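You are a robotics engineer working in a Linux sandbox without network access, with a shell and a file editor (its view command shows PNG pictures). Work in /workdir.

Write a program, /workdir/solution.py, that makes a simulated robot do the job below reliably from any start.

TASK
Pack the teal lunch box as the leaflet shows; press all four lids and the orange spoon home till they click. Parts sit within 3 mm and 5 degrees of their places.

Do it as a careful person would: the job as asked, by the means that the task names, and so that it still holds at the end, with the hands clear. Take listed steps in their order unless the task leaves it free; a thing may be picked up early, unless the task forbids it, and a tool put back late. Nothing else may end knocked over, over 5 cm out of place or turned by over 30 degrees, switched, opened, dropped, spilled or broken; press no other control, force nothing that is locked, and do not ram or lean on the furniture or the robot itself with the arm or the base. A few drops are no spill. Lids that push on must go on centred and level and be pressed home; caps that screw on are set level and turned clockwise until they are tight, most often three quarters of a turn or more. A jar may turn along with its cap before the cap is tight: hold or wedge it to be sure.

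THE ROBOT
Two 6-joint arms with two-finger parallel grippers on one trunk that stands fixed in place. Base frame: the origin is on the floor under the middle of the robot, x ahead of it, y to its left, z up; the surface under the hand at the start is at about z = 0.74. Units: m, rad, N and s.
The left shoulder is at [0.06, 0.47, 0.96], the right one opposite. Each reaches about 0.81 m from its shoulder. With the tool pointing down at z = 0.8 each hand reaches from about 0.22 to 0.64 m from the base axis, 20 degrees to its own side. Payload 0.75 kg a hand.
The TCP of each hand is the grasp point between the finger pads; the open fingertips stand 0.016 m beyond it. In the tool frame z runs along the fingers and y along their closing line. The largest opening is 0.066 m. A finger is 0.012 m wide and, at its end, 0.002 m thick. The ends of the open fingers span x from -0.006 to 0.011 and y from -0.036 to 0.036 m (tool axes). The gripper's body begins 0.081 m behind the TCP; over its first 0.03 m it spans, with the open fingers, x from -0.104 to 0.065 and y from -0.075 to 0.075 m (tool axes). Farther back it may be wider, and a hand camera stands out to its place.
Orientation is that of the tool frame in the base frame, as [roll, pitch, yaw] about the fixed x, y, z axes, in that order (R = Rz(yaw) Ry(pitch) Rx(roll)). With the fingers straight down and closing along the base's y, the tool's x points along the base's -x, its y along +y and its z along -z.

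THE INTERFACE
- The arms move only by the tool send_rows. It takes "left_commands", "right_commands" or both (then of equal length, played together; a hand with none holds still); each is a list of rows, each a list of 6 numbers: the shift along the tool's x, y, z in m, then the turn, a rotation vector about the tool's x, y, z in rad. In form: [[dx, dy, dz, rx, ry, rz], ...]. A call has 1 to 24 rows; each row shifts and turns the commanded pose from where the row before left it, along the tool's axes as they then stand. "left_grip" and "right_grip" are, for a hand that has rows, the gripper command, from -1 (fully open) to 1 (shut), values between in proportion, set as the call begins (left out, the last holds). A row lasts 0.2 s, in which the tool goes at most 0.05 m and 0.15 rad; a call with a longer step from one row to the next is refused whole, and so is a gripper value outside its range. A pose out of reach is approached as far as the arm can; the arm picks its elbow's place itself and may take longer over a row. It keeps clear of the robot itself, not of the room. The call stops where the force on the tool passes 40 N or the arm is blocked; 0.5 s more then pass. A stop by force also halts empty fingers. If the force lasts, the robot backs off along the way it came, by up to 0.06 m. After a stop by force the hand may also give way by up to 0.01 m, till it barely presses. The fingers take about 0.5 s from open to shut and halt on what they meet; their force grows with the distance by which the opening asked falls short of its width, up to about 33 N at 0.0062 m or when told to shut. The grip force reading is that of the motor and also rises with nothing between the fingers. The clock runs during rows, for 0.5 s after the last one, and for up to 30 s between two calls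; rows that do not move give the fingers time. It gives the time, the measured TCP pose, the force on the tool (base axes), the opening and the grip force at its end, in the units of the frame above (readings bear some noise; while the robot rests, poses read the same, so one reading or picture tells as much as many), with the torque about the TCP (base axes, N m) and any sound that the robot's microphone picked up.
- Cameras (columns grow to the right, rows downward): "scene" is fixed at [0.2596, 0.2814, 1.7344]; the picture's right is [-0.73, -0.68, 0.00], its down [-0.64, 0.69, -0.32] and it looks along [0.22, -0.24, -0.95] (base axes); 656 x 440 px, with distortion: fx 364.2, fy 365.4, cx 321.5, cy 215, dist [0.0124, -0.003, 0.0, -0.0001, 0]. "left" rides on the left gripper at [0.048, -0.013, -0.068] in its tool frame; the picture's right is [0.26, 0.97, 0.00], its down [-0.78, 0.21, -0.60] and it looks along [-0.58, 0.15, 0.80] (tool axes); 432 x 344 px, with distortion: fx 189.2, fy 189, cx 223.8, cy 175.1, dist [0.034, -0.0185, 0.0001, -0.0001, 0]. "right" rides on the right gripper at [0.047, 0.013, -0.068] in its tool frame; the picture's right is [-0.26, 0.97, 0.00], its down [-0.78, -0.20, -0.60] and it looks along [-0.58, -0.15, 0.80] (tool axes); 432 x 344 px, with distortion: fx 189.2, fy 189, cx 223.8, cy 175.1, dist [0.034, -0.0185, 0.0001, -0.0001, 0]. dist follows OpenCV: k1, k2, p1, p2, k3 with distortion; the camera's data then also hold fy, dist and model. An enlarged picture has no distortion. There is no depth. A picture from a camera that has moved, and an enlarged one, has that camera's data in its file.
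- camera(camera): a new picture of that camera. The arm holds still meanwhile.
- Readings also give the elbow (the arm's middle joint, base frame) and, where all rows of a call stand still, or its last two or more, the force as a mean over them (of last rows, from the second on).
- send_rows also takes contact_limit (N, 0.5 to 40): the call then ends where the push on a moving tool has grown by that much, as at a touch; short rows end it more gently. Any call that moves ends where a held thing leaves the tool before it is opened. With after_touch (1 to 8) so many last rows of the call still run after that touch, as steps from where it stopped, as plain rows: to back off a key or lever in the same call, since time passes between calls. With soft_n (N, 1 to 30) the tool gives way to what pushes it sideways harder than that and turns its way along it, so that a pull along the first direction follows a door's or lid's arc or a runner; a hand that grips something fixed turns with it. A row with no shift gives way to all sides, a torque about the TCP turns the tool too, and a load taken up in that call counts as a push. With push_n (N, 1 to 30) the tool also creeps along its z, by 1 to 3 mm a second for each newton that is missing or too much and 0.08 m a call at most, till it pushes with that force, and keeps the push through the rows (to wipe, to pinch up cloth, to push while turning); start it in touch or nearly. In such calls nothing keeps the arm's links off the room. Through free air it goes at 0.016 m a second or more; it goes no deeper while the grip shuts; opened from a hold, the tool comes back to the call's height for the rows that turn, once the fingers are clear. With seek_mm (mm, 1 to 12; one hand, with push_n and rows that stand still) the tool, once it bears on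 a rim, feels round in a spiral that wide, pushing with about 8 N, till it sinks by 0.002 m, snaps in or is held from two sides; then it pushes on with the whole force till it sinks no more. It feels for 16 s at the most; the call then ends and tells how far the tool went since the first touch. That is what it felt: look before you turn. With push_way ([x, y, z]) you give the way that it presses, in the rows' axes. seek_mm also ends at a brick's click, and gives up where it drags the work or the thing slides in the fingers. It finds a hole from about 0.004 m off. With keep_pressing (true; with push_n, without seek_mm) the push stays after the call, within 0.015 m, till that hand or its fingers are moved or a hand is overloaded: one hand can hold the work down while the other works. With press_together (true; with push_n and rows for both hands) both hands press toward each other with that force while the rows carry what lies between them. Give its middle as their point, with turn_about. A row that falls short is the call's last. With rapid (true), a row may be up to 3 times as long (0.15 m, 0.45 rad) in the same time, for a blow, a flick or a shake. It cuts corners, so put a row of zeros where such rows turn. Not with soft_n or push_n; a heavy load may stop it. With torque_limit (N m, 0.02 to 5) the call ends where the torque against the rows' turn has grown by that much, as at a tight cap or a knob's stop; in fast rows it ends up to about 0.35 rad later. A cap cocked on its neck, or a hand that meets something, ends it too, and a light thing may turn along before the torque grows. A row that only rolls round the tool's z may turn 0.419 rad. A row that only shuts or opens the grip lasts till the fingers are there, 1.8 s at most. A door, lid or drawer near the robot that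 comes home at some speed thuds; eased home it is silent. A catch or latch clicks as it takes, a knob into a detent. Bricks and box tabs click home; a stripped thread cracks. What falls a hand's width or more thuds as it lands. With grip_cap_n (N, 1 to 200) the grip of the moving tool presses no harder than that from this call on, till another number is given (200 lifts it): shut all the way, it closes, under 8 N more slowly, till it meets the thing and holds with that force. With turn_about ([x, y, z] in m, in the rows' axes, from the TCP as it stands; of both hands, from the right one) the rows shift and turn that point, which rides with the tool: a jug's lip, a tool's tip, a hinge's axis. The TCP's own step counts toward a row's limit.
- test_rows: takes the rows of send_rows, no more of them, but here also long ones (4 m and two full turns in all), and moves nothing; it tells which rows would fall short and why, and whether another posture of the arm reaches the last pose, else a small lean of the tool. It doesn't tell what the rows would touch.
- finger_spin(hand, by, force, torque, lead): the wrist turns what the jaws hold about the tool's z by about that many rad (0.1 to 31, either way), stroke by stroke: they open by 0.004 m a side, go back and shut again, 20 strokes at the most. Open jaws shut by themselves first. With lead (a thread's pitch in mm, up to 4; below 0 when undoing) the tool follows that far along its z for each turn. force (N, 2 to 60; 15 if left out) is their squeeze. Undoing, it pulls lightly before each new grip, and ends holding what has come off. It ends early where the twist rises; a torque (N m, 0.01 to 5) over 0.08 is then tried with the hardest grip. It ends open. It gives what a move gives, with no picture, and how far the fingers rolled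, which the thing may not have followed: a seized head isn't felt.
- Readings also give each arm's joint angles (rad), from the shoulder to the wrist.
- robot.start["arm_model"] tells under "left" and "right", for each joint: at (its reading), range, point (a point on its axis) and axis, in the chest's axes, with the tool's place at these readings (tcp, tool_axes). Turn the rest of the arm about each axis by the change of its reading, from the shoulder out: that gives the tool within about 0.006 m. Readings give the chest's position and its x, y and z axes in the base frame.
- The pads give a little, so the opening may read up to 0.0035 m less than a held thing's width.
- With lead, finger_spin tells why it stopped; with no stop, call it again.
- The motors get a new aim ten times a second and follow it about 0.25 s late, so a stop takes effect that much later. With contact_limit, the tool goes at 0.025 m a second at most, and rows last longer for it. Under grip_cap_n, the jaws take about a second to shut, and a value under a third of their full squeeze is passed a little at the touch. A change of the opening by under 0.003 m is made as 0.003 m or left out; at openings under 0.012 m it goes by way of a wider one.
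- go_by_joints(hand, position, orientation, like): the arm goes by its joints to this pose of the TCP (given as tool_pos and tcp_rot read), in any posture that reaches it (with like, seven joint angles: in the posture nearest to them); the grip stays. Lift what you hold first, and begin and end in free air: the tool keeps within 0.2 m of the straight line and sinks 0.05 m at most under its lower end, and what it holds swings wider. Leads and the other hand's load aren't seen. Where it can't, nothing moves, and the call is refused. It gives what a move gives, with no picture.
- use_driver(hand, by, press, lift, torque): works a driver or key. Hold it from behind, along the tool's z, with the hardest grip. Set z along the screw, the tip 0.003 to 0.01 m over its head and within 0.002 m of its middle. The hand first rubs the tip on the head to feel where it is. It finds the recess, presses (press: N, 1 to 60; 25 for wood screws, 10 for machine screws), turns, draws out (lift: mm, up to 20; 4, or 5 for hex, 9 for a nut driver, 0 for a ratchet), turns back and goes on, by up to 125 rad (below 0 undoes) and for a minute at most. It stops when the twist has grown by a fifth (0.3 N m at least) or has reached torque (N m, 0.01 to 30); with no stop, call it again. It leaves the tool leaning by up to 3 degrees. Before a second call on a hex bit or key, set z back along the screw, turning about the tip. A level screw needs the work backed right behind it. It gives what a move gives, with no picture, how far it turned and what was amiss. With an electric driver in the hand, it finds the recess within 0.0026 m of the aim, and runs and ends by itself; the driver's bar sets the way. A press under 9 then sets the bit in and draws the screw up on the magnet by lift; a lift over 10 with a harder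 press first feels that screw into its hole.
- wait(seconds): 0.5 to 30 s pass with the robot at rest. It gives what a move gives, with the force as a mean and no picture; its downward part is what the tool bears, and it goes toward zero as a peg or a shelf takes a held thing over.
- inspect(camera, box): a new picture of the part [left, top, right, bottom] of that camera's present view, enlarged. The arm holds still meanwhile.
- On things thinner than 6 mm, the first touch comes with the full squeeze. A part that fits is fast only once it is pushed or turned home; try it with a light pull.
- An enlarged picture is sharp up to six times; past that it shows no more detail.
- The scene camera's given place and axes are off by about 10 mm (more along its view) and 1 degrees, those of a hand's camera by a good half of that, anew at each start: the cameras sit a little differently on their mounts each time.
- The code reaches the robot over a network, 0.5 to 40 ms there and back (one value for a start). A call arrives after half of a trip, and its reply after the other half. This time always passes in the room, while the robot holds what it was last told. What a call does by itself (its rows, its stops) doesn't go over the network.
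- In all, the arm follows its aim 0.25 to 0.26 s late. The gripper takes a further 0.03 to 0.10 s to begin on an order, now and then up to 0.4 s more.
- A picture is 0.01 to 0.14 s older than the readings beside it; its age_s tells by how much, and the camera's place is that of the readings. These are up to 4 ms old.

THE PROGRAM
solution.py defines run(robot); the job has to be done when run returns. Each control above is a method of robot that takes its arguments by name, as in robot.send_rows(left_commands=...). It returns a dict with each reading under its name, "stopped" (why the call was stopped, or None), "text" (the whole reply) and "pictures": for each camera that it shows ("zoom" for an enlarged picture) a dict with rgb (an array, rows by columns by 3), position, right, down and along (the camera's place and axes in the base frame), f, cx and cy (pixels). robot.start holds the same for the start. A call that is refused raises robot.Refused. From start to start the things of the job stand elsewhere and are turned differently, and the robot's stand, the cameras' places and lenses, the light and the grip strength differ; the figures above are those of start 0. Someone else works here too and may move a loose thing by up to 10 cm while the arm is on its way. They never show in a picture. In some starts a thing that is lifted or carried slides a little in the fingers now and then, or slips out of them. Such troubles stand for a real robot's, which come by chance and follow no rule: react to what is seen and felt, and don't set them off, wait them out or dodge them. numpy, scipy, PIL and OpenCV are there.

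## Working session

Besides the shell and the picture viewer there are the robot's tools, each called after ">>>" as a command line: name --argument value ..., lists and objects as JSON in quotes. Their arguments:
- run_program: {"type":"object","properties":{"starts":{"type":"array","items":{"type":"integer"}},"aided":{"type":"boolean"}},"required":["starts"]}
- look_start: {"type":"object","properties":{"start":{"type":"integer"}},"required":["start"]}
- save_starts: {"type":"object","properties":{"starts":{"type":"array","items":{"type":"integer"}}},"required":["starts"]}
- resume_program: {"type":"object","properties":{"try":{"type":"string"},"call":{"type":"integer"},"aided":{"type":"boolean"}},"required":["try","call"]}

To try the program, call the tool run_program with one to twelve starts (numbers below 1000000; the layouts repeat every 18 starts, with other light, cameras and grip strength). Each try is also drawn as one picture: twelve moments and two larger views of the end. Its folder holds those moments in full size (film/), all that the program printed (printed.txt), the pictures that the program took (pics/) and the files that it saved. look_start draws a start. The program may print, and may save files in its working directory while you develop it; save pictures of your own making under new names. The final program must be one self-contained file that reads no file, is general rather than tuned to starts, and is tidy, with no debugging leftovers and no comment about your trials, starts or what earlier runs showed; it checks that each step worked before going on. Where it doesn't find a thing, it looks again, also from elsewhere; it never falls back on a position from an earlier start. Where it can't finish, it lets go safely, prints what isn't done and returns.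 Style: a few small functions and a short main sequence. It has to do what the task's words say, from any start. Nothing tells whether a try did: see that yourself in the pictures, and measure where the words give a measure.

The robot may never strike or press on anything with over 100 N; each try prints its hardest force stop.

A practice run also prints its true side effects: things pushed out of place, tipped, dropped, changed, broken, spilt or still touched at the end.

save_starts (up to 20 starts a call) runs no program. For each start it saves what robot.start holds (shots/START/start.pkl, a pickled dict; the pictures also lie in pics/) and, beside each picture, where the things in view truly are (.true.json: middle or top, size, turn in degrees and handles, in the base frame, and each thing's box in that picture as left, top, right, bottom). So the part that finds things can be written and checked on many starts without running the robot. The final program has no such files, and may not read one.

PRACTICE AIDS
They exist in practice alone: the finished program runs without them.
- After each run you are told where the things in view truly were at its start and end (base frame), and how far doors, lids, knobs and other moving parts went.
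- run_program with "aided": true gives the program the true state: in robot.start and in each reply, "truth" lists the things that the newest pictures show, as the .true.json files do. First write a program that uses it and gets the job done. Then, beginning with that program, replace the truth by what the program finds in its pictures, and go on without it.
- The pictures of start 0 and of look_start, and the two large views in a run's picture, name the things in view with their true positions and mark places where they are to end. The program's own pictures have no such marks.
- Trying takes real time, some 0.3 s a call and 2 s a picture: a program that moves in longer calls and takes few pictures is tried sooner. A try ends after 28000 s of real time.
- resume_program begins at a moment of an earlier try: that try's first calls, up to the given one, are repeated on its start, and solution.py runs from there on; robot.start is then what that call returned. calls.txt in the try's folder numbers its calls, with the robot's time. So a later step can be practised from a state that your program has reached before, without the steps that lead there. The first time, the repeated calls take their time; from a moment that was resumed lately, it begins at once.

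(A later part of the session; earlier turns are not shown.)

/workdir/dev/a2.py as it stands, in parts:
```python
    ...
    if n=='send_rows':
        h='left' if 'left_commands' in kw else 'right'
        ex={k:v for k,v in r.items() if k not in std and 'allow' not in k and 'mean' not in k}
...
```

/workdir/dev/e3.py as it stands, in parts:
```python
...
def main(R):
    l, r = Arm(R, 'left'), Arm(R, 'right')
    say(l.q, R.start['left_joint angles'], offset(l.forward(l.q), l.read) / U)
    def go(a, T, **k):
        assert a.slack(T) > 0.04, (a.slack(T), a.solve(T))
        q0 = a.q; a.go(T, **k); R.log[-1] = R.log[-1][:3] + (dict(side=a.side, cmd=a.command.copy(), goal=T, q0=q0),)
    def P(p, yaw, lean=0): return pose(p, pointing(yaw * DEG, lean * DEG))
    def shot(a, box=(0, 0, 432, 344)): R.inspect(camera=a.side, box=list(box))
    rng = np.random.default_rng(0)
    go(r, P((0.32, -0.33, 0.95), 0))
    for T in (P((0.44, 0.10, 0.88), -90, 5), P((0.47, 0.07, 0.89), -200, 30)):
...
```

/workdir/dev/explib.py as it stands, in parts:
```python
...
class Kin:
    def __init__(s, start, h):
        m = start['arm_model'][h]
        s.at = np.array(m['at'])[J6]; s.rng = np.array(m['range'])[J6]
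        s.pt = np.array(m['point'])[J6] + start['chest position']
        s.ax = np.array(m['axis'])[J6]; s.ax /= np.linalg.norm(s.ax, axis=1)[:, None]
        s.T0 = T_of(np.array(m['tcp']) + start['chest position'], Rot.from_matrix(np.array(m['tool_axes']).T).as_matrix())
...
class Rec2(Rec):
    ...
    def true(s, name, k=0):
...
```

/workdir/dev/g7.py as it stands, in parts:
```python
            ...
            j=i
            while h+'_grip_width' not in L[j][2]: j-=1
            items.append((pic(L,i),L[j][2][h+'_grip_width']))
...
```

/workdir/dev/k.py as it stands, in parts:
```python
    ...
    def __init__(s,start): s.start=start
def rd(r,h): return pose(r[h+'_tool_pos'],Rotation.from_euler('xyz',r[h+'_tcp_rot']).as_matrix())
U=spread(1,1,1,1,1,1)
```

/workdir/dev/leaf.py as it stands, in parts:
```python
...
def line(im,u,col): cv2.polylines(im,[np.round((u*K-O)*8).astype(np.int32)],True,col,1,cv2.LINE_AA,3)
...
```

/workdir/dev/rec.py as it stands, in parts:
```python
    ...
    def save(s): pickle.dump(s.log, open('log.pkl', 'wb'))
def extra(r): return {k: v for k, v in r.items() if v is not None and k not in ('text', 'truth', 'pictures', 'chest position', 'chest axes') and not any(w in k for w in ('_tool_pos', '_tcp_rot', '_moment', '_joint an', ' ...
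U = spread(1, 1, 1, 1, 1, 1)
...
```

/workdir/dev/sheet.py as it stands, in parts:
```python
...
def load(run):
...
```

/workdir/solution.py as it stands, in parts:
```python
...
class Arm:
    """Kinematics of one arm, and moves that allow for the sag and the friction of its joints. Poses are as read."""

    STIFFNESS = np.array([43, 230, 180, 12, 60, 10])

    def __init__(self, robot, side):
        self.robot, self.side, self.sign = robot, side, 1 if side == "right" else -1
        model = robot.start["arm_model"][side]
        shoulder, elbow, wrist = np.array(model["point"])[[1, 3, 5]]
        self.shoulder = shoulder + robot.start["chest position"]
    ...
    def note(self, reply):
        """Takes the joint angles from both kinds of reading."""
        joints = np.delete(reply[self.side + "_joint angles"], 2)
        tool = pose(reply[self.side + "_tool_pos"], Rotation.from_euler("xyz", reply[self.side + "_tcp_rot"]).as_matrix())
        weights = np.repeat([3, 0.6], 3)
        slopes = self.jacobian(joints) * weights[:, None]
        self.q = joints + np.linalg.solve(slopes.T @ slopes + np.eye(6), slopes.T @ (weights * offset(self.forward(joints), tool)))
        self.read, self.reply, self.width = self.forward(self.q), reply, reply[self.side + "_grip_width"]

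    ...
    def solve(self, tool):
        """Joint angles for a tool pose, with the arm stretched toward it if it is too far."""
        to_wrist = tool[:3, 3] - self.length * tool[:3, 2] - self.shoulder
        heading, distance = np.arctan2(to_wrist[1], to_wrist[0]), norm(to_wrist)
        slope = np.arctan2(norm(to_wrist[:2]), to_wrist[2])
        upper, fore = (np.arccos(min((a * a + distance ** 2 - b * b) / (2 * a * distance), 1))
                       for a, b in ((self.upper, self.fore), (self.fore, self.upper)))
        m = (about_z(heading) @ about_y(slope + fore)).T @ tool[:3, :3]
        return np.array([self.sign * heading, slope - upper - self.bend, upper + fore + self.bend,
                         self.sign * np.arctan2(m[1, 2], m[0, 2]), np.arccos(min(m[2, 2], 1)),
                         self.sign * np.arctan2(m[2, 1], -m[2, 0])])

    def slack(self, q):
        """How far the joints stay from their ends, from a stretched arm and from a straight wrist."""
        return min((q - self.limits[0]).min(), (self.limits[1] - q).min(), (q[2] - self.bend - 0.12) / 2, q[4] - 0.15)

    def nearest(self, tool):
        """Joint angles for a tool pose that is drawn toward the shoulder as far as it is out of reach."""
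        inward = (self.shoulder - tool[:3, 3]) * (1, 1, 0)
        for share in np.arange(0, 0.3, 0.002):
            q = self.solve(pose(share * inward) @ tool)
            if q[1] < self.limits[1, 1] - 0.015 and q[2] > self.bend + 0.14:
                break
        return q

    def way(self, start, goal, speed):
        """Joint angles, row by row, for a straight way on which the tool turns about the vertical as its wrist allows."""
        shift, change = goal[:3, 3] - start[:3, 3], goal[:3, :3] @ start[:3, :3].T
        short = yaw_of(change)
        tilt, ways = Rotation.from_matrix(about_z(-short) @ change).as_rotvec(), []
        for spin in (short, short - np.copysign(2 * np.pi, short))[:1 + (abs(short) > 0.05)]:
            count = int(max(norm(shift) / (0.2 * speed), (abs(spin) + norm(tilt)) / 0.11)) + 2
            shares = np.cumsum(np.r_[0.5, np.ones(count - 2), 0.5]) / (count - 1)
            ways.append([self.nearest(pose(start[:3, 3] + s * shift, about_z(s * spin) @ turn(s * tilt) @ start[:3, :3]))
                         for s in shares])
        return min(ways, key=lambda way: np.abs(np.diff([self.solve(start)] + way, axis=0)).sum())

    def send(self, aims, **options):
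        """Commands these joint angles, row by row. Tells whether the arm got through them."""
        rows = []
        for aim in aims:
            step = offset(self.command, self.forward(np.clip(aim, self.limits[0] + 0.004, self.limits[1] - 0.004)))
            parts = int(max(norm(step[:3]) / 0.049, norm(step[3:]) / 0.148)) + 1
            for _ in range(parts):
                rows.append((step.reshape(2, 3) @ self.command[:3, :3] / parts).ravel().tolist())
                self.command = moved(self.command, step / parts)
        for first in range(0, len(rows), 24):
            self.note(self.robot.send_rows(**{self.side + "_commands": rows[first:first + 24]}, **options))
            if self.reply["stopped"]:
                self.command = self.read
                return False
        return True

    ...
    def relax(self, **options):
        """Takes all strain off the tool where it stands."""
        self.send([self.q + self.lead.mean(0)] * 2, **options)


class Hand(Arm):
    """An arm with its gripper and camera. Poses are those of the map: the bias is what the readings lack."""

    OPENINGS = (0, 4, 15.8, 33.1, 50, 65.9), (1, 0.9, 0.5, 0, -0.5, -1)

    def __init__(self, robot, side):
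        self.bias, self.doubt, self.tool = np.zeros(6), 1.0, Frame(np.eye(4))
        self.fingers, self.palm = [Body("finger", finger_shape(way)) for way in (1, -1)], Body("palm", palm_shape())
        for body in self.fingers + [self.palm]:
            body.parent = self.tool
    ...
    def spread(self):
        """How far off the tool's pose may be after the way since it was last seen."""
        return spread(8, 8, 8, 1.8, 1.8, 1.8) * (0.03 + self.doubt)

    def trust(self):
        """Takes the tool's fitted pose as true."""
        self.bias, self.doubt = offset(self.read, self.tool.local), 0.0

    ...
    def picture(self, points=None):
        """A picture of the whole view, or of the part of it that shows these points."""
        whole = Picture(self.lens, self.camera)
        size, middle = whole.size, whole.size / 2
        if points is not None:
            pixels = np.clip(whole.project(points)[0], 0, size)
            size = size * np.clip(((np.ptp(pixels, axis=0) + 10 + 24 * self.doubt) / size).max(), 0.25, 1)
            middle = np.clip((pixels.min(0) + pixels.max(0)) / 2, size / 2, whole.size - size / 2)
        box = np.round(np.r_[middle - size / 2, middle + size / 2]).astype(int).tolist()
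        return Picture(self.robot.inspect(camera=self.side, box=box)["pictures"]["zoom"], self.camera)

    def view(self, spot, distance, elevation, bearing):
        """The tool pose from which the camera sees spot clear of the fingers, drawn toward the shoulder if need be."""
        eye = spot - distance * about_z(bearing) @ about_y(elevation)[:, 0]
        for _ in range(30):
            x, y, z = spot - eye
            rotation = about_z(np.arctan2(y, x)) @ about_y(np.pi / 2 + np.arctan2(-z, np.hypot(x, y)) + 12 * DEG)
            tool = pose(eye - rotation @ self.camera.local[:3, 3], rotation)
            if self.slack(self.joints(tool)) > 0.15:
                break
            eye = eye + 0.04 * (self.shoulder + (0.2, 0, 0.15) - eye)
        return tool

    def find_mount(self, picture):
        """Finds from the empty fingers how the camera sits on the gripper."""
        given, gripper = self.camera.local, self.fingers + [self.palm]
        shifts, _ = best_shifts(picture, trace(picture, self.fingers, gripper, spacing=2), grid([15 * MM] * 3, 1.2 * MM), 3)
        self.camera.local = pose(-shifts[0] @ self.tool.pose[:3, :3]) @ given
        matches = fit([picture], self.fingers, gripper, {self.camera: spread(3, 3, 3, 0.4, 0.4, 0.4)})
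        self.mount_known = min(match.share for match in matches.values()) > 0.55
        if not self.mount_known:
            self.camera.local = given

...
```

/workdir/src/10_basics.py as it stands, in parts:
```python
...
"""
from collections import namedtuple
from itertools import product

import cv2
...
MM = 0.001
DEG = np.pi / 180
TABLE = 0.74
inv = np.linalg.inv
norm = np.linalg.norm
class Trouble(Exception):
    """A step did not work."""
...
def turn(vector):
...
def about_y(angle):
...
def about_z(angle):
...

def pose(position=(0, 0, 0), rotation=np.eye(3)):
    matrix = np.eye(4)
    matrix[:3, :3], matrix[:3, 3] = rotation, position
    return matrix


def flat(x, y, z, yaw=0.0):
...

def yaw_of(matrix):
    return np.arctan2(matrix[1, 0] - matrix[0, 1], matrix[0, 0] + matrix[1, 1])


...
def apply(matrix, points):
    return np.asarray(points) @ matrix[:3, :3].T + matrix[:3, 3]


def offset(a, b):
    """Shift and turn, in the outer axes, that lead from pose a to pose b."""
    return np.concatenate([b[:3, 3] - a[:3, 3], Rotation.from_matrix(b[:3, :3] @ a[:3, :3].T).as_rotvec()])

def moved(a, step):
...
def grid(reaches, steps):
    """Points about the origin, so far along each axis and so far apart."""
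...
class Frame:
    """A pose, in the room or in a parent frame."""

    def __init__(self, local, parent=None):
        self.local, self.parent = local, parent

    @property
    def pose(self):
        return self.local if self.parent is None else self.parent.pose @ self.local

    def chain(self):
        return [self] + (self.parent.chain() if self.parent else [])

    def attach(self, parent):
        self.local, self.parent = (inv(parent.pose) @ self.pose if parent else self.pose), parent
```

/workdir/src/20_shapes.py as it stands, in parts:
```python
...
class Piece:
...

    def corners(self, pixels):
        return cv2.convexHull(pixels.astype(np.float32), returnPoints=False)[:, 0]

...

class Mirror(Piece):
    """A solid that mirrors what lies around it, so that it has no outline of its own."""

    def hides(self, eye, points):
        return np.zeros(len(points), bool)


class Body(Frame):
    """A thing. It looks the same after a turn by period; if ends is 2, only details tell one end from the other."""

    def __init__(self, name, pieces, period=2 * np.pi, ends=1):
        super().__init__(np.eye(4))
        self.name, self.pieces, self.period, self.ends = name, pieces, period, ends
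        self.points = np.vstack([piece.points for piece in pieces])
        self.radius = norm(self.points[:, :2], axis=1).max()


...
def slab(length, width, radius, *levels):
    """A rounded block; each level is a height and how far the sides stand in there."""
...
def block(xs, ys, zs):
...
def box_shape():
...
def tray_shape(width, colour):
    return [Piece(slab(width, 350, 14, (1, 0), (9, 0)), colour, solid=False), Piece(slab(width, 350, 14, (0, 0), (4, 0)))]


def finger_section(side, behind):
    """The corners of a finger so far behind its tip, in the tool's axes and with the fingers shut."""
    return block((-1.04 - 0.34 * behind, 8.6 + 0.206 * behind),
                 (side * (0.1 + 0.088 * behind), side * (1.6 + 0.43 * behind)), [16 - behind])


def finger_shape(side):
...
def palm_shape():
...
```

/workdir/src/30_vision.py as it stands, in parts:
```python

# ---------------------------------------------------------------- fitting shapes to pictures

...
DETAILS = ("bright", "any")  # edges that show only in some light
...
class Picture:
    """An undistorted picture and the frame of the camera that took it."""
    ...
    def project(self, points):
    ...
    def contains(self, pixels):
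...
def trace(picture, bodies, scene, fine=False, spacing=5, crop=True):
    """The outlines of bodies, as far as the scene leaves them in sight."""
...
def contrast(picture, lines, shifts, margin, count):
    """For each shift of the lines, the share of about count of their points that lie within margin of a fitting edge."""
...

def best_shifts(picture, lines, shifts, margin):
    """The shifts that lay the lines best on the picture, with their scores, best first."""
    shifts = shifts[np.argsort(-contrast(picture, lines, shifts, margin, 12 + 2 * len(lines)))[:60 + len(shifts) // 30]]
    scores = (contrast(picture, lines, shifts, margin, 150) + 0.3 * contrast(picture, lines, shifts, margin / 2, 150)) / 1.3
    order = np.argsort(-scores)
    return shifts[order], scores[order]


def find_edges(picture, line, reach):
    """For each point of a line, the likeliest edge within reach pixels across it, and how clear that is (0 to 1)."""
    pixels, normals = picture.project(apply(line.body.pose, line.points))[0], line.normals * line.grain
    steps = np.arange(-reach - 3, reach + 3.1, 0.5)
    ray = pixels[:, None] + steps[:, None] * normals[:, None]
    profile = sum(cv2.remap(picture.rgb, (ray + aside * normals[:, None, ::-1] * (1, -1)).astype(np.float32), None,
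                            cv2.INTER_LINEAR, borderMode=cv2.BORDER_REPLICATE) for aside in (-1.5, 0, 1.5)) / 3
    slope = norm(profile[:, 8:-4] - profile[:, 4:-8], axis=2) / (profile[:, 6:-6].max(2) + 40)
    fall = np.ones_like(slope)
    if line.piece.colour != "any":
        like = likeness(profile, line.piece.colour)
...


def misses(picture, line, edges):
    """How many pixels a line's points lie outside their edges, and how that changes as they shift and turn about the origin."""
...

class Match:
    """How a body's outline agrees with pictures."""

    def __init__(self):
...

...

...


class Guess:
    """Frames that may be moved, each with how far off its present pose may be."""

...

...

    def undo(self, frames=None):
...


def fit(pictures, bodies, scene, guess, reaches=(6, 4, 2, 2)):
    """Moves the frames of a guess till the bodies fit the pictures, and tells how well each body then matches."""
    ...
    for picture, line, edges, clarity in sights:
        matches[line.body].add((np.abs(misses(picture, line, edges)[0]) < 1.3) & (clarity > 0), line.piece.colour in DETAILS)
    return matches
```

```bash
cd /workdir; python3 - <<'EOF'
s=open('src/10_basics.py').read()
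s=s.replace('''from collections import namedtuple
''','''from collections import namedtuple
from dataclasses import dataclass
''').replace('from itertools import product','from itertools import combinations, product')
s=s.replace('''    """A pose, in the room or in a parent frame."""

''','''    """A pose, in the room or in a parent frame."""

    found = True

''')
s=s.replace('''def yaw_of(matrix):''','''def at(x=0, y=0, z=0, yaw=0, tilt=0):
    """A pose given in mm and degrees."""
    return pose(np.array([x, y, z]) * MM, about_z(yaw * DEG) @ about_y(tilt * DEG))


def yaw_of(matrix):''')
s=s.replace('''    return np.asarray(points) @ matrix[:3, :3].T + matrix[:3, 3]
''','''    return np.asarray(points) @ matrix[:3, :3].T + matrix[:3, 3]


def apply_each(matrices, points):
    return points @ matrices[..., :3, :3].swapaxes(-1, -2) + matrices[..., None, :3, 3]
''')
open('src/10_basics.py','w').write(s)

s=open('src/20_shapes.py').read()
s=s.replace('''    def corners(self, pixels):
        return cv2.convexHull''','''    def edges(self, spacing):
        """Points along the solid's edges, and across its faces."""
        pairs = {tuple(sorted(pair)) for face in ConvexHull(self.points).simplices for pair in combinations(face, 2)}
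        return np.vstack([np.linspace(a, b, int(norm(b - a) / spacing) + 2) for a, b in self.points[list(pairs)]])

    def corners(self, pixels):
        return cv2.convexHull''')
s=s.replace('''class Mirror(Piece):
    """A solid that mirrors what lies around it, so that it has no outline of its own."""
''','''class Space(Piece):
    """Room to be kept out of, which neither shows in pictures nor hides anything."""
''').replace('Mirror(','Space(')
s=s.replace('''    def __init__(self, name, pieces, period=2 * np.pi, ends=1):
        super().__init__(np.eye(4))
        self.name, self.pieces, self.period, self.ends = name, pieces, period, ends
''','''    def __init__(self, name, pieces, period=360, ends=1):
        super().__init__(np.eye(4))
        self.name, self.pieces, self.period, self.ends, self.found = name, pieces, period * DEG, ends, False
        self.symmetries = np.array([at(yaw=yaw) for yaw in range(0, 360, period)])
''')
s=s.replace('''    """A thing. It looks the same after a turn by period; if''','''    """A thing. It looks the same after a turn by period degrees; if''')
s=s.replace('slab(width, 350, 14, (1, 0), (9, 0))','slab(width, 344, 14, (1, 0), (9, 0))').replace('slab(width, 350, 14, (0, 0), (4, 0))','slab(width, 344, 14, (0, 0), (4, 0))')
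s=s.replace('''def finger_section(''','''def surroundings_shape(width, inward):
    """Around a tray whose y leads away from the robot: the table's edge, the leaflet behind it, and others' things beside it."""
    along = (-inward * (width / 2 + 200), inward * (width / 2 + 300))
    blocks = [block(along, (-400, -182), (0, 3)), block((along[0], -inward * (width / 2 + 40)), (-172, 210), (0, 60))]
    return [Space(corners) for corners in blocks + [block(along, (207 + 20 * k, 400), (0, 60 + 60 * k)) for k in range(4)]]


def finger_section(''')
open('src/20_shapes.py','w').write(s)

s=open('src/30_vision.py').read()
old=s[s.index('def best_shifts'):s.index('def find_edges')]
new='''def best_shifts(sights, shifts, margin):
    """The shifts that lay lines best on pictures, with their scores, best first. A sight is a picture, lines and a sign."""
    def score(width, count):
        sizes = [np.sqrt(sum(len(line.points) for line in lines)) for _, lines, _ in sights]
        return sum(size * contrast(picture, lines, sign * shifts, width, count + 2 * len(lines))
                   for size, (picture, lines, sign) in zip(sizes, sights)) / max(sum(sizes), 1)
    shifts = shifts[np.argsort(-score(margin, 12))[:60 + len(shifts) // 30]]
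    scores = (score(margin, 130) + 0.3 * score(margin / 2, 130)) / 1.3
    order = np.argsort(-scores)
    return shifts[order], scores[order]


'''
s=s.replace(old,new)
open('src/30_vision.py','w').write(s)
EOF
cat > src/40_arm.py <<'EOF'


# ---------------------------------------------------------------- arms and hands

FAST, GENTLE, SLOW = 0.2, 0.06, 0.025  # m/s
TIP = np.array([3.8, 0, 16]) * MM  # the point between the fingertips
WIDE_OPEN = 65.9 * MM


class Arm:
    """Kinematics of one arm, and moves that allow for the sag and the friction of its joints. Poses are as read."""

    STIFFNESS = np.array([43, 230, 180, 12, 60, 10])

    def __init__(self, robot, side):
        self.robot, self.side, self.sign = robot, side, 1 if side == "right" else -1
        model = robot.start["arm_model"][side]
        shoulder, elbow, wrist = np.array(model["point"])[[1, 3, 5]]
        self.shoulder = shoulder + robot.start["chest position"]
        self.upper, self.fore, self.length = norm(elbow - shoulder), norm(wrist - elbow), norm(model["tcp"] - wrist)
        self.bend = np.arctan2(norm((elbow - shoulder)[:2]), (elbow - shoulder)[2]) - model["at"][1]
        self.limits = np.delete(model["range"], 2, axis=0).T
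        self.lead = np.array([[-5, -23, -5, -5, -13, -5], [5, 4, 19, 5, -2, 5]]) * 1e-3  # of a falling and a rising joint's aim
        self.clicks = 0
        self.note(robot.start)
        self.command = self.read

    def note(self, reply):
        """Takes the joint angles from both kinds of reading."""
        joints = np.delete(reply[self.side + "_joint angles"], 2)
        tool = pose(reply[self.side + "_tool_pos"], Rotation.from_euler("xyz", reply[self.side + "_tcp_rot"]).as_matrix())
        weights = np.repeat([3, 0.6], 3)
        slopes = self.jacobian(joints) * weights[:, None]
        self.q = joints + np.linalg.solve(slopes.T @ slopes + np.eye(6), slopes.T @ (weights * offset(self.forward(joints), tool)))
        self.read, self.width = self.forward(self.q), reply[self.side + "_grip_width"]

    def forward(self, q):
        base = about_z(self.sign * q[0])
        upper, fore = base @ about_y(q[1] + self.bend), base @ about_y(q[1] + q[2])
        tool = fore @ about_z(self.sign * q[3]) @ about_y(q[4]) @ about_z(self.sign * q[5])
        return pose(self.shoulder + self.upper * upper[:, 2] + self.fore * fore[:, 2] + self.length * tool[:, 2], tool)

    def jacobian(self, q, spot=(0, 0, 0)):
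        """How a spot on the tool shifts and turns with each joint."""
        here, *near = (self.forward(q + step) @ pose(spot) for step in 1e-5 * np.eye(7, 6, -1))
        return np.array([offset(here, there) for there in near]).T / 1e-5

    def solve(self, tool):
        """Joint angles for a tool pose, with the arm stretched toward it if it is too far."""
        to_wrist = tool[:3, 3] - self.length * tool[:3, 2] - self.shoulder
        heading, distance = np.arctan2(to_wrist[1], to_wrist[0]), norm(to_wrist)
        slope = np.arctan2(norm(to_wrist[:2]), to_wrist[2])
        upper, fore = (np.arccos(min((a * a + distance ** 2 - b * b) / (2 * a * distance), 1))
                       for a, b in ((self.upper, self.fore), (self.fore, self.upper)))
        m = (about_z(heading) @ about_y(slope + fore)).T @ tool[:3, :3]
        return np.array([self.sign * heading, slope - upper - self.bend, upper + fore + self.bend,
                         self.sign * np.arctan2(m[1, 2], m[0, 2]), np.arccos(min(m[2, 2], 1)),
                         self.sign * np.arctan2(m[2, 1], -m[2, 0])])

    def slack(self, q):
        """How far the joints stay from their ends, from a stretched arm and from a straight wrist."""
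        return min((q - self.limits[0]).min(), (self.limits[1] - q).min(), (q[2] - self.bend - 0.12) / 2, q[4] - 0.15)

    def nearest(self, tool):
        """Joint angles for a tool pose that is drawn toward the shoulder as far as it is out of reach."""
        inward = (self.shoulder - tool[:3, 3]) * (1, 1, 0)
        for share in np.arange(0, 0.3, 0.002):
            q = self.solve(pose(share * inward) @ tool)
            if q[1] < self.limits[1, 1] - 0.015 and q[2] > self.bend + 0.14:
                break
        return q

    def way(self, start, goal, speed):
        """Joint angles, row by row, for a straight way on which the tool turns about the vertical as its wrist allows."""
        shift, change = goal[:3, 3] - start[:3, 3], goal[:3, :3] @ start[:3, :3].T
        short = yaw_of(change)
        tilt, ways = Rotation.from_matrix(about_z(-short) @ change).as_rotvec(), []
        for spin in (short, short - np.copysign(2 * np.pi, short))[:1 + (abs(short) > 0.05)]:
            count = int(max(norm(shift), 0.3 * (abs(spin) + norm(tilt))) / (0.2 * speed)) + 1
            steps = np.r_[0.5, np.ones(count - 1), 0.5] if speed > SLOW else np.ones(count)
            ways.append([self.nearest(pose(start[:3, 3] + s * shift, about_z(s * spin) @ turn(s * tilt) @ start[:3, :3]))
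                         for s in np.cumsum(steps) / count])
        return min(ways, key=lambda way: np.abs(np.diff([self.solve(start)] + way, axis=0)).sum())

    def send(self, aims, **options):
        """Commands these joint angles, row by row."""
        rows = []
        for aim in aims:
            step = offset(self.command, self.forward(np.clip(aim, self.limits[0] + 0.004, self.limits[1] - 0.004)))
            parts = int(max(norm(step[:3]) / 0.049, norm(step[3:]) / 0.148)) + 1
            for _ in range(parts):
                rows.append((step.reshape(2, 3) @ self.command[:3, :3] / parts).ravel().tolist())
                self.command = moved(self.command, step / parts)
        for first in range(0, len(rows), 24):
            reply = self.robot.send_rows(**{self.side + "_commands": rows[first:first + 24]}, **options)
            self.note(reply)
            self.clicks += "click" in reply["text"]
            if reply["stopped"]:
                self.command = self.read
                raise Trouble(f"the {self.side} arm was stopped: {reply['stopped']}")

    def aims(self, way):
        """Aims that lead each joint along a way by what it needs when it turns in that sense; and the last senses."""
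        aims, last, sense = [self.solve(self.command)], self.q, np.zeros(6)
        for q in way:
            step = (q - last) * (np.abs(q - last) > 0.001)
            last, sense = last + step, np.where(step != 0, np.sign(step), sense)
            aims.append(np.where(sense != 0, q + np.where(sense > 0, self.lead[1], self.lead[0]), aims[-1]))
        return aims[1:], sense

    def swoop(self, top, goal, spot):
        """Comes down from top to goal with a run-up for each joint, and learns the leads from how it ends.

        A joint that has nothing to do and stands about right is left alone, and the first joint makes up for it.
        """
        first, way = self.nearest(top), np.array(self.way(top, goal, SLOW))
        travel, error = way[-1] - first, way[-1] - self.q
        resting = (np.abs(travel) < 0.005) & (np.abs(error) < (0, 0, 0, 0.004, 0, 0.003))
        slopes = self.jacobian(way[-1], spot)[:3]
        way[:, 0] += slopes[:, 0] @ slopes @ (error * resting) / norm(slopes[:, 0]) ** 2
        resting[0] = abs(travel[0]) < 0.005 and abs(way[-1, 0] - self.q[0]) < 0.0006
        run_up = np.where(travel < -0.005, -0.014, 0.014) * (np.abs(travel) < 0.02)
        way = np.vstack(self.way(self.read, top, GENTLE) + [first - share * run_up for share in (1, 1, 0.5, 0)] + [way, way[-1]])
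        way[:, resting] = self.q[resting]
        aims, sense = self.aims(way)
        self.send(aims)
        self.lead += 0.8 * np.clip(way[-1] - self.q, -0.012, 0.012) * np.array([sense < 0, sense > 0])

    def relax(self):
        """Takes all strain off the tool where it stands."""
        self.send([self.q + self.lead.mean(0)] * 2)

    def press(self, force, spot):
        """Presses down with a spot on the tool, harder and harder, till something clicks. Tells whether it did."""
        lag = -force * self.jacobian(self.q, spot)[2] / self.STIFFNESS
        start, clicks = self.q + self.lead.mean(0), self.clicks
        try:
            for shares in np.linspace(0, 1, 13)[1:].reshape(3, 4):
                if self.clicks == clicks:
                    self.send([start + share * lag for share in shares])
        except Trouble:
            pass  # the robot's own limit on force has ended the push
        self.relax()
        return self.clicks > clicks


class Hand(Arm):
    """An arm with its gripper and camera. Poses are those of the map: the bias is what the readings lack."""

    OPENINGS = (0, 4, 15.8, 33.1, 50, 65.9), (1, 0.9, 0.5, 0, -0.5, -1)

    def __init__(self, robot, side):
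        self.bias, self.doubt, self.tool = np.zeros(6), 1.0, Frame(np.eye(4))
        self.fingers, self.palm = [Body("finger", finger_shape(way)) for way in (1, -1)], Body("palm", palm_shape())
        self.parts = self.fingers + [self.palm]
        self.edges = [np.vstack([piece.edges(spacing) for piece in part.pieces])
                      for part, spacing in zip(self.parts, (4 * MM, 4 * MM, 12 * MM))]
        for part in self.parts:
            part.parent = self.tool
        super().__init__(robot, side)
        self.lens = robot.start["pictures"][side]
        axes = Rotation.from_matrix(np.transpose([self.lens[key] for key in ("right", "down", "along")])).as_matrix()
        self.camera = Frame(inv(self.read) @ pose(self.lens["position"], axes), self.tool)
        self.mount_known, self.load = False, None

    def note(self, reply):
        super().note(reply)
        step = offset(self.tool.local, moved(self.read, self.bias))
        self.doubt = min(1.0, self.doubt + norm(step[:3]) / 0.25 + norm(step[3:]) / 1.5)
        self.tool.local = moved(self.read, self.bias)
        for finger, way in zip(self.fingers, (1, -1)):
            finger.local = pose((0, way * self.width / 2, 0))

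    def spread(self):
        """How far off the tool's pose may be after the way since it was last seen."""
        return spread(8, 8, 8, 1.8, 1.8, 1.8) * (0.03 + self.doubt)

    def trust(self):
        """Takes the tool's fitted pose as true."""
        self.bias, self.doubt = offset(self.read, self.tool.local), 0.0

    def reading(self, tool):
        return moved(tool, -self.bias)

    def hull(self, width=None):
        """Points all over the gripper and its load, in the tool's axes."""
        half = (0, (self.width if width is None else width) / 2, 0)
        parts = [self.edges[0] + half, self.edges[1] - half, self.edges[2]]
        if self.load and width is None:
            parts += [apply(self.load.local, piece.edges(4 * MM)) for piece in self.load.pieces if piece.planes is not None]
        return np.vstack(parts)

    def strain(self, tools):
        """What it costs to take each of these tool poses: little, unless the arm is stretched or the wrist wound up."""
        out = (tools[..., :3, 3] - self.length * tools[..., :3, 2] - self.bias[:3] - self.shoulder)[..., :2]
        distance = norm(out, axis=-1)
        roll = (out * tools[..., :2, 0]).sum(-1) / distance / norm(tools[..., :2, 0], axis=-1)
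        return (np.maximum(distance - 0.535, 0) / 0.025) ** 2 + 0.3 * (1 + roll) + 40 * ((distance > 0.59) | (roll > 0.85))

    def route(self, goals, speed):
        stops = [self.read] + [self.reading(goal) for goal in goals]
        return [self.way(start, goal, speed) for start, goal in zip(stops, stops[1:])]

    def go(self, *goals, speed=GENTLE):
        aims, _ = self.aims(sum(self.route(goals, speed), []))
        self.send(aims + aims[-1:])

    def approach(self, top, goal, points, play):
        """Comes down on goal the same slow way again and again, till the points on the tool end within play of their places."""
        for _ in range(4):
            self.swoop(self.reading(top), self.reading(goal), points.mean(0))
            if self.miss(goal, points) < play:
                break

    def miss(self, goal, points):
        """How far points on the tool lie from where they would with the tool at goal. Height counts for less."""
        return norm((apply(self.tool.pose, points) - apply(goal, points)) * (1, 1, 0.3), axis=1).max()

    def lower(self, *goals):
        """Goes down through the goals in short stages. Tells whether nothing held the tool up."""
        stages = [stage for way in self.route(goals, SLOW) for stage in np.array_split(way, (len(way) + 2) // 3)]
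        aims, _ = self.aims(np.vstack(stages))
        for stage in stages:
            self.send([aims.pop(0) for _ in stage])
            if self.read[2, 3] > self.forward(stage[-1])[2, 3] + 5 * MM:
                return False
        return True

    def grip(self, width, squeeze=200):
        order = float(np.interp(width / MM, *self.OPENINGS))
        self.send([self.solve(self.command)] * (3 if squeeze > 8 else 9), grip_cap_n=squeeze, **{self.side + "_grip": order})

    def picture(self, points=None):
        """A picture of the whole view, or of the part of it that shows these points."""
        whole = Picture(self.lens, self.camera)
        size, middle = whole.size, whole.size / 2
        if points is not None:
            pixels = np.clip(whole.project(points)[0], 0, size)
            size = size * np.clip(((np.ptp(pixels, axis=0) + 10 + 24 * self.doubt) / size).max(), 0.25, 1)
            middle = np.clip((pixels.min(0) + pixels.max(0)) / 2, size / 2, whole.size - size / 2)
        box = np.round(np.r_[middle - size / 2, middle + size / 2]).astype(int).tolist()
        return Picture(self.robot.inspect(camera=self.side, box=box)["pictures"]["zoom"], self.camera)

    def view(self, spot, distance, elevation, aside=0):
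        """The tool pose from which the camera sees spot clear of the fingers, drawn toward the shoulder if need be."""
        x, y, _ = spot - self.shoulder
        eye = spot - distance * about_z(np.arctan2(y, x) + aside * DEG) @ about_y(elevation * DEG)[:, 0]
        for _ in range(30):
            x, y, z = spot - eye
            rotation = about_z(np.arctan2(y, x)) @ about_y(np.pi / 2 + np.arctan2(-z, np.hypot(x, y)) + 17 * DEG)
            tool = pose(eye - rotation @ self.camera.local[:3, 3], rotation)
            if self.slack(self.solve(self.reading(tool))) > 0.15:
                break
            eye = eye + 0.04 * (self.shoulder + (0.2, 0, 0.15) - eye)
        return tool

    def find_mount(self, picture):
        """Finds from the empty fingers how the camera sits on the gripper."""
        guess, lines = Guess({self.camera: spread(5, 5, 5, 0.4, 0.4, 0.4)}), trace(picture, self.fingers, self.parts, spacing=2)
        shifts, _ = best_shifts([(picture, lines, 1)], grid([15 * MM] * 3, 1.2 * MM), 3)
        self.camera.local = pose(-shifts[0] @ self.tool.pose[:3, :3]) @ self.camera.local
        self.mount_known = min(match.share for match in fit([picture], self.fingers, self.parts, guess).values()) > 0.55
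        if not self.mount_known:
            guess.undo()
EOF
cat > src/50_bench.py <<'EOF'


# ---------------------------------------------------------------- the map

STANDING, HELD, ASTRAY = spread(1, 1, 0, 0, 0, 0.5), spread(2, 1, 2, 2, 3, 2), spread(8, 8, 0, 0, 0, 5)


class Relief:
    """How high the bodies, each widened by margin, stand around a spot."""

    CELL, SIZE = 0.5 * MM, 1500

    def __init__(self, bodies, middle, margin):
        self.corner, self.heights = middle[:2] - self.CELL * self.SIZE / 2, np.full((self.SIZE, self.SIZE), TABLE, np.float32)
        slices = []
        for points in (apply(body.pose, piece.points) for body in bodies for piece in body.pieces if piece.planes is not None):
            slices += [points[points[:, 2] > level - 0.6 * MM] for level in np.unique(points[:, 2].round(3))]
            slices.append(points * (1, 1, 0) + (0, 0, points[:, 2].max() if len(points) <= 16 else TABLE))
        for points in sorted(slices, key=lambda points: points[:, 2].min()):
            hull = cv2.convexHull(self.cells(points))
            cv2.fillConvexPoly(self.heights, hull, float(points[:, 2].min()))
            cv2.polylines(self.heights, [hull], True, float(points[:, 2].min()), max(1, round(2 * margin / self.CELL)))

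    def cells(self, points):
        return np.round((points[..., :2] - self.corner) / self.CELL).astype(np.int32)

    def at(self, points):
        cells = self.cells(points).clip(0, self.SIZE - 1)
        return self.heights[cells[..., 1], cells[..., 0]]

    def depth(self, poses, points):
        """For each pose, how far it would have to rise for all its points to be free."""
        world = apply_each(poses, points)
        return (self.at(world) - world[..., 2]).max(-1)


class Bench:
    """The two hands, and the map of the things that they have found."""

    def __init__(self, robot):
        self.hands = self.left, self.right = Hand(robot, "left"), Hand(robot, "right")
        self.box = Body("teal lunch box", box_shape(), ends=2)
        self.kit = [self.box]

    def add(self, *details, **more):
        self.kit.append(Body(*details, **more))
        return self.kit[-1]

    def other(self, hand):
        return self.left if hand is self.right else self.right

    def things(self):
        return [thing for thing in self.kit if all(frame.found for frame in thing.chain())]

    def family(self, thing):
        """A thing and all that it carries."""
        return [other for other in self.kit if thing in other.chain()]

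    def standing(self, but=None):
        """The things that no hand holds, without one of them and what it carries."""
        return [thing for thing in self.things() if not {but, self.left.tool, self.right.tool} & set(thing.chain())]

    def scene(self):
        return self.things() + self.left.parts + self.right.parts

    def align(self, hand, pictures):
        """Shifts a tool's pose to where its own picture and the other hand's picture of its load roughly fit the map."""
        own, other = pictures[hand], pictures.get(self.other(hand))
        sights = [(own, trace(own, self.standing(), self.scene()), -1)]
        if other and hand.load:
            sights.append((other, trace(other, [hand.load], self.scene()), 1))
        depths = [own.project(apply(line.body.pose, line.points))[1] for _, lines, _ in sights for line in lines]
        if depths:
            depth, (shift, tilt) = np.median(np.concatenate(depths)), 2.2 * hand.spread()[[0, 3]]
            across, step = np.hypot(shift, tilt * depth), 3 * depth / own.f
            shifts = grid((across, across, shift), (step, step, 0.02 * depth)) @ hand.camera.pose[:3, :3].T
            hand.tool.local = pose(best_shifts(sights, shifts, 3)[0][0]) @ hand.tool.local

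    def adjust(self, pictures, loose=()):
        """Fits the map and the hands to pictures, given by hand. The loose things come with the doubt in their poses."""
        things = self.things()
        guess = Guess({**{thing: STANDING for thing in things}, **{hand.load: HELD for hand in self.hands if hand.load},
                       **dict(loose), **{hand.tool: hand.spread() for hand in pictures}})
        for hand in sorted(pictures, key=lambda hand: hand.load is not None):
            self.align(hand, pictures)
        matches = fit(pictures.values(), things, self.scene(), guess)
        if sum(match.hits for match in matches.values()) < 20 + 0.3 * sum(match.count for match in matches.values()):
            guess.undo()
            return {thing: Match() for thing in things}
        guess.undo([thing for thing, match in matches.items() if match.share < 0.35])
        for hand in pictures:
            hand.trust()
        return matches

    def vacant(self, thing, spots):
        """Those of the spots where nothing else stands, at the height of what is there."""
        spots = np.c_[spots[:, :2], Relief(self.standing(but=thing), spots.mean(0), 5 * MM).at(spots)]
        return spots[spots[:, 2] < TABLE + 6 * MM]

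    def candidates(self, thing, picture, middle, reach):
        """The few poses, upright and within reach of middle, in which a thing's outline lies best on a picture."""
        step = max(2.5 * MM, 2.2 * picture.project(middle)[1] / picture.f)
        spots = self.vacant(thing, middle[:2] + grid((reach, reach), step))
        spots, family = spots[picture.contains(picture.project(spots)[0])], self.family(thing)
        trials, chosen, before = [], [], thing.local
        for yaw in np.arange(0, thing.period / thing.ends, 1.5 * step / thing.radius) if len(spots) else ():
            thing.local = flat(*middle, yaw)
            lines = trace(picture, [body for body in family if body is thing or body.radius > 0.1], family, spacing=3, crop=False)
            shifts, scores = best_shifts([(picture, lines, 1)], spots - middle, 2.5)
            trials += [(score, flat(*(middle + shift), yaw)) for shift, score in zip(shifts[:60], scores)]
        thing.local = before
        for score, place in sorted(trials, key=lambda trial: -trial[0])[:400]:
            if score > 0.2 and len(chosen) < 4 and all(norm((place - other)[:3, 3]) > 12 * MM for other in chosen):
                chosen.append(place)
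        return [place @ at(yaw=180 * end) for place in chosen for end in range(thing.ends)]

    def choose(self, thing, pictures, places, doubt=ASTRAY):
        """Puts a thing into the map at that one of the places where it fits pictures best. Tells whether any did."""
        results, family, before = [], self.family(thing), (thing.local, thing.found)
        frames, thing.found = [thing] + [hand.tool for hand in pictures], True
        for thing.local in places:
            guess = Guess({thing: doubt, **{hand.tool: hand.spread() for hand in pictures}})
            match = sum(fit(pictures.values(), family, self.scene(), guess).values(), Match())
            if match.share > 0.55:
                results.append((match.merit, [frame.local for frame in frames]))
            guess.undo()
        if not results:
            thing.local, thing.found = before
            return False
        for frame, local in zip(frames, max(results, key=lambda result: result[0])[1]):
            frame.local = local
        self.adjust(pictures)
        return True
EOF
python3 - <<'EOF'
s=open('/workdir/src/30_vision.py').read()
old=s[s.index('class Match:'):s.index('class Guess:')]
new='''@dataclass
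class Match:
    """How an outline agrees with pictures: the hits among the count of its main points, and a merit that includes details."""
    hits: int = 0
    count: int = 0
    merit: float = 0

    def __add__(self, other):
        return Match(self.hits + other.hits, self.count + other.count, self.merit + other.merit)

    @property
    def share(self):
        return self.hits / (self.count + 4)


'''
s=s.replace(old,new)
s=s.replace('''        matches[line.body].add((np.abs(misses(picture, line, edges)[0]) < 1.3) & (clarity > 0), line.piece.colour in DETAILS)
''','''        good, main = (np.abs(misses(picture, line, edges)[0]) < 1.3) & (clarity > 0), line.piece.colour not in DETAILS
        matches[line.body] += Match(main * good.sum(), main * len(good), good.sum() - 0.5 * (~good).sum())
''')
open('/workdir/src/30_vision.py','w').write(s)
EOF
```

```text
(no output)
```

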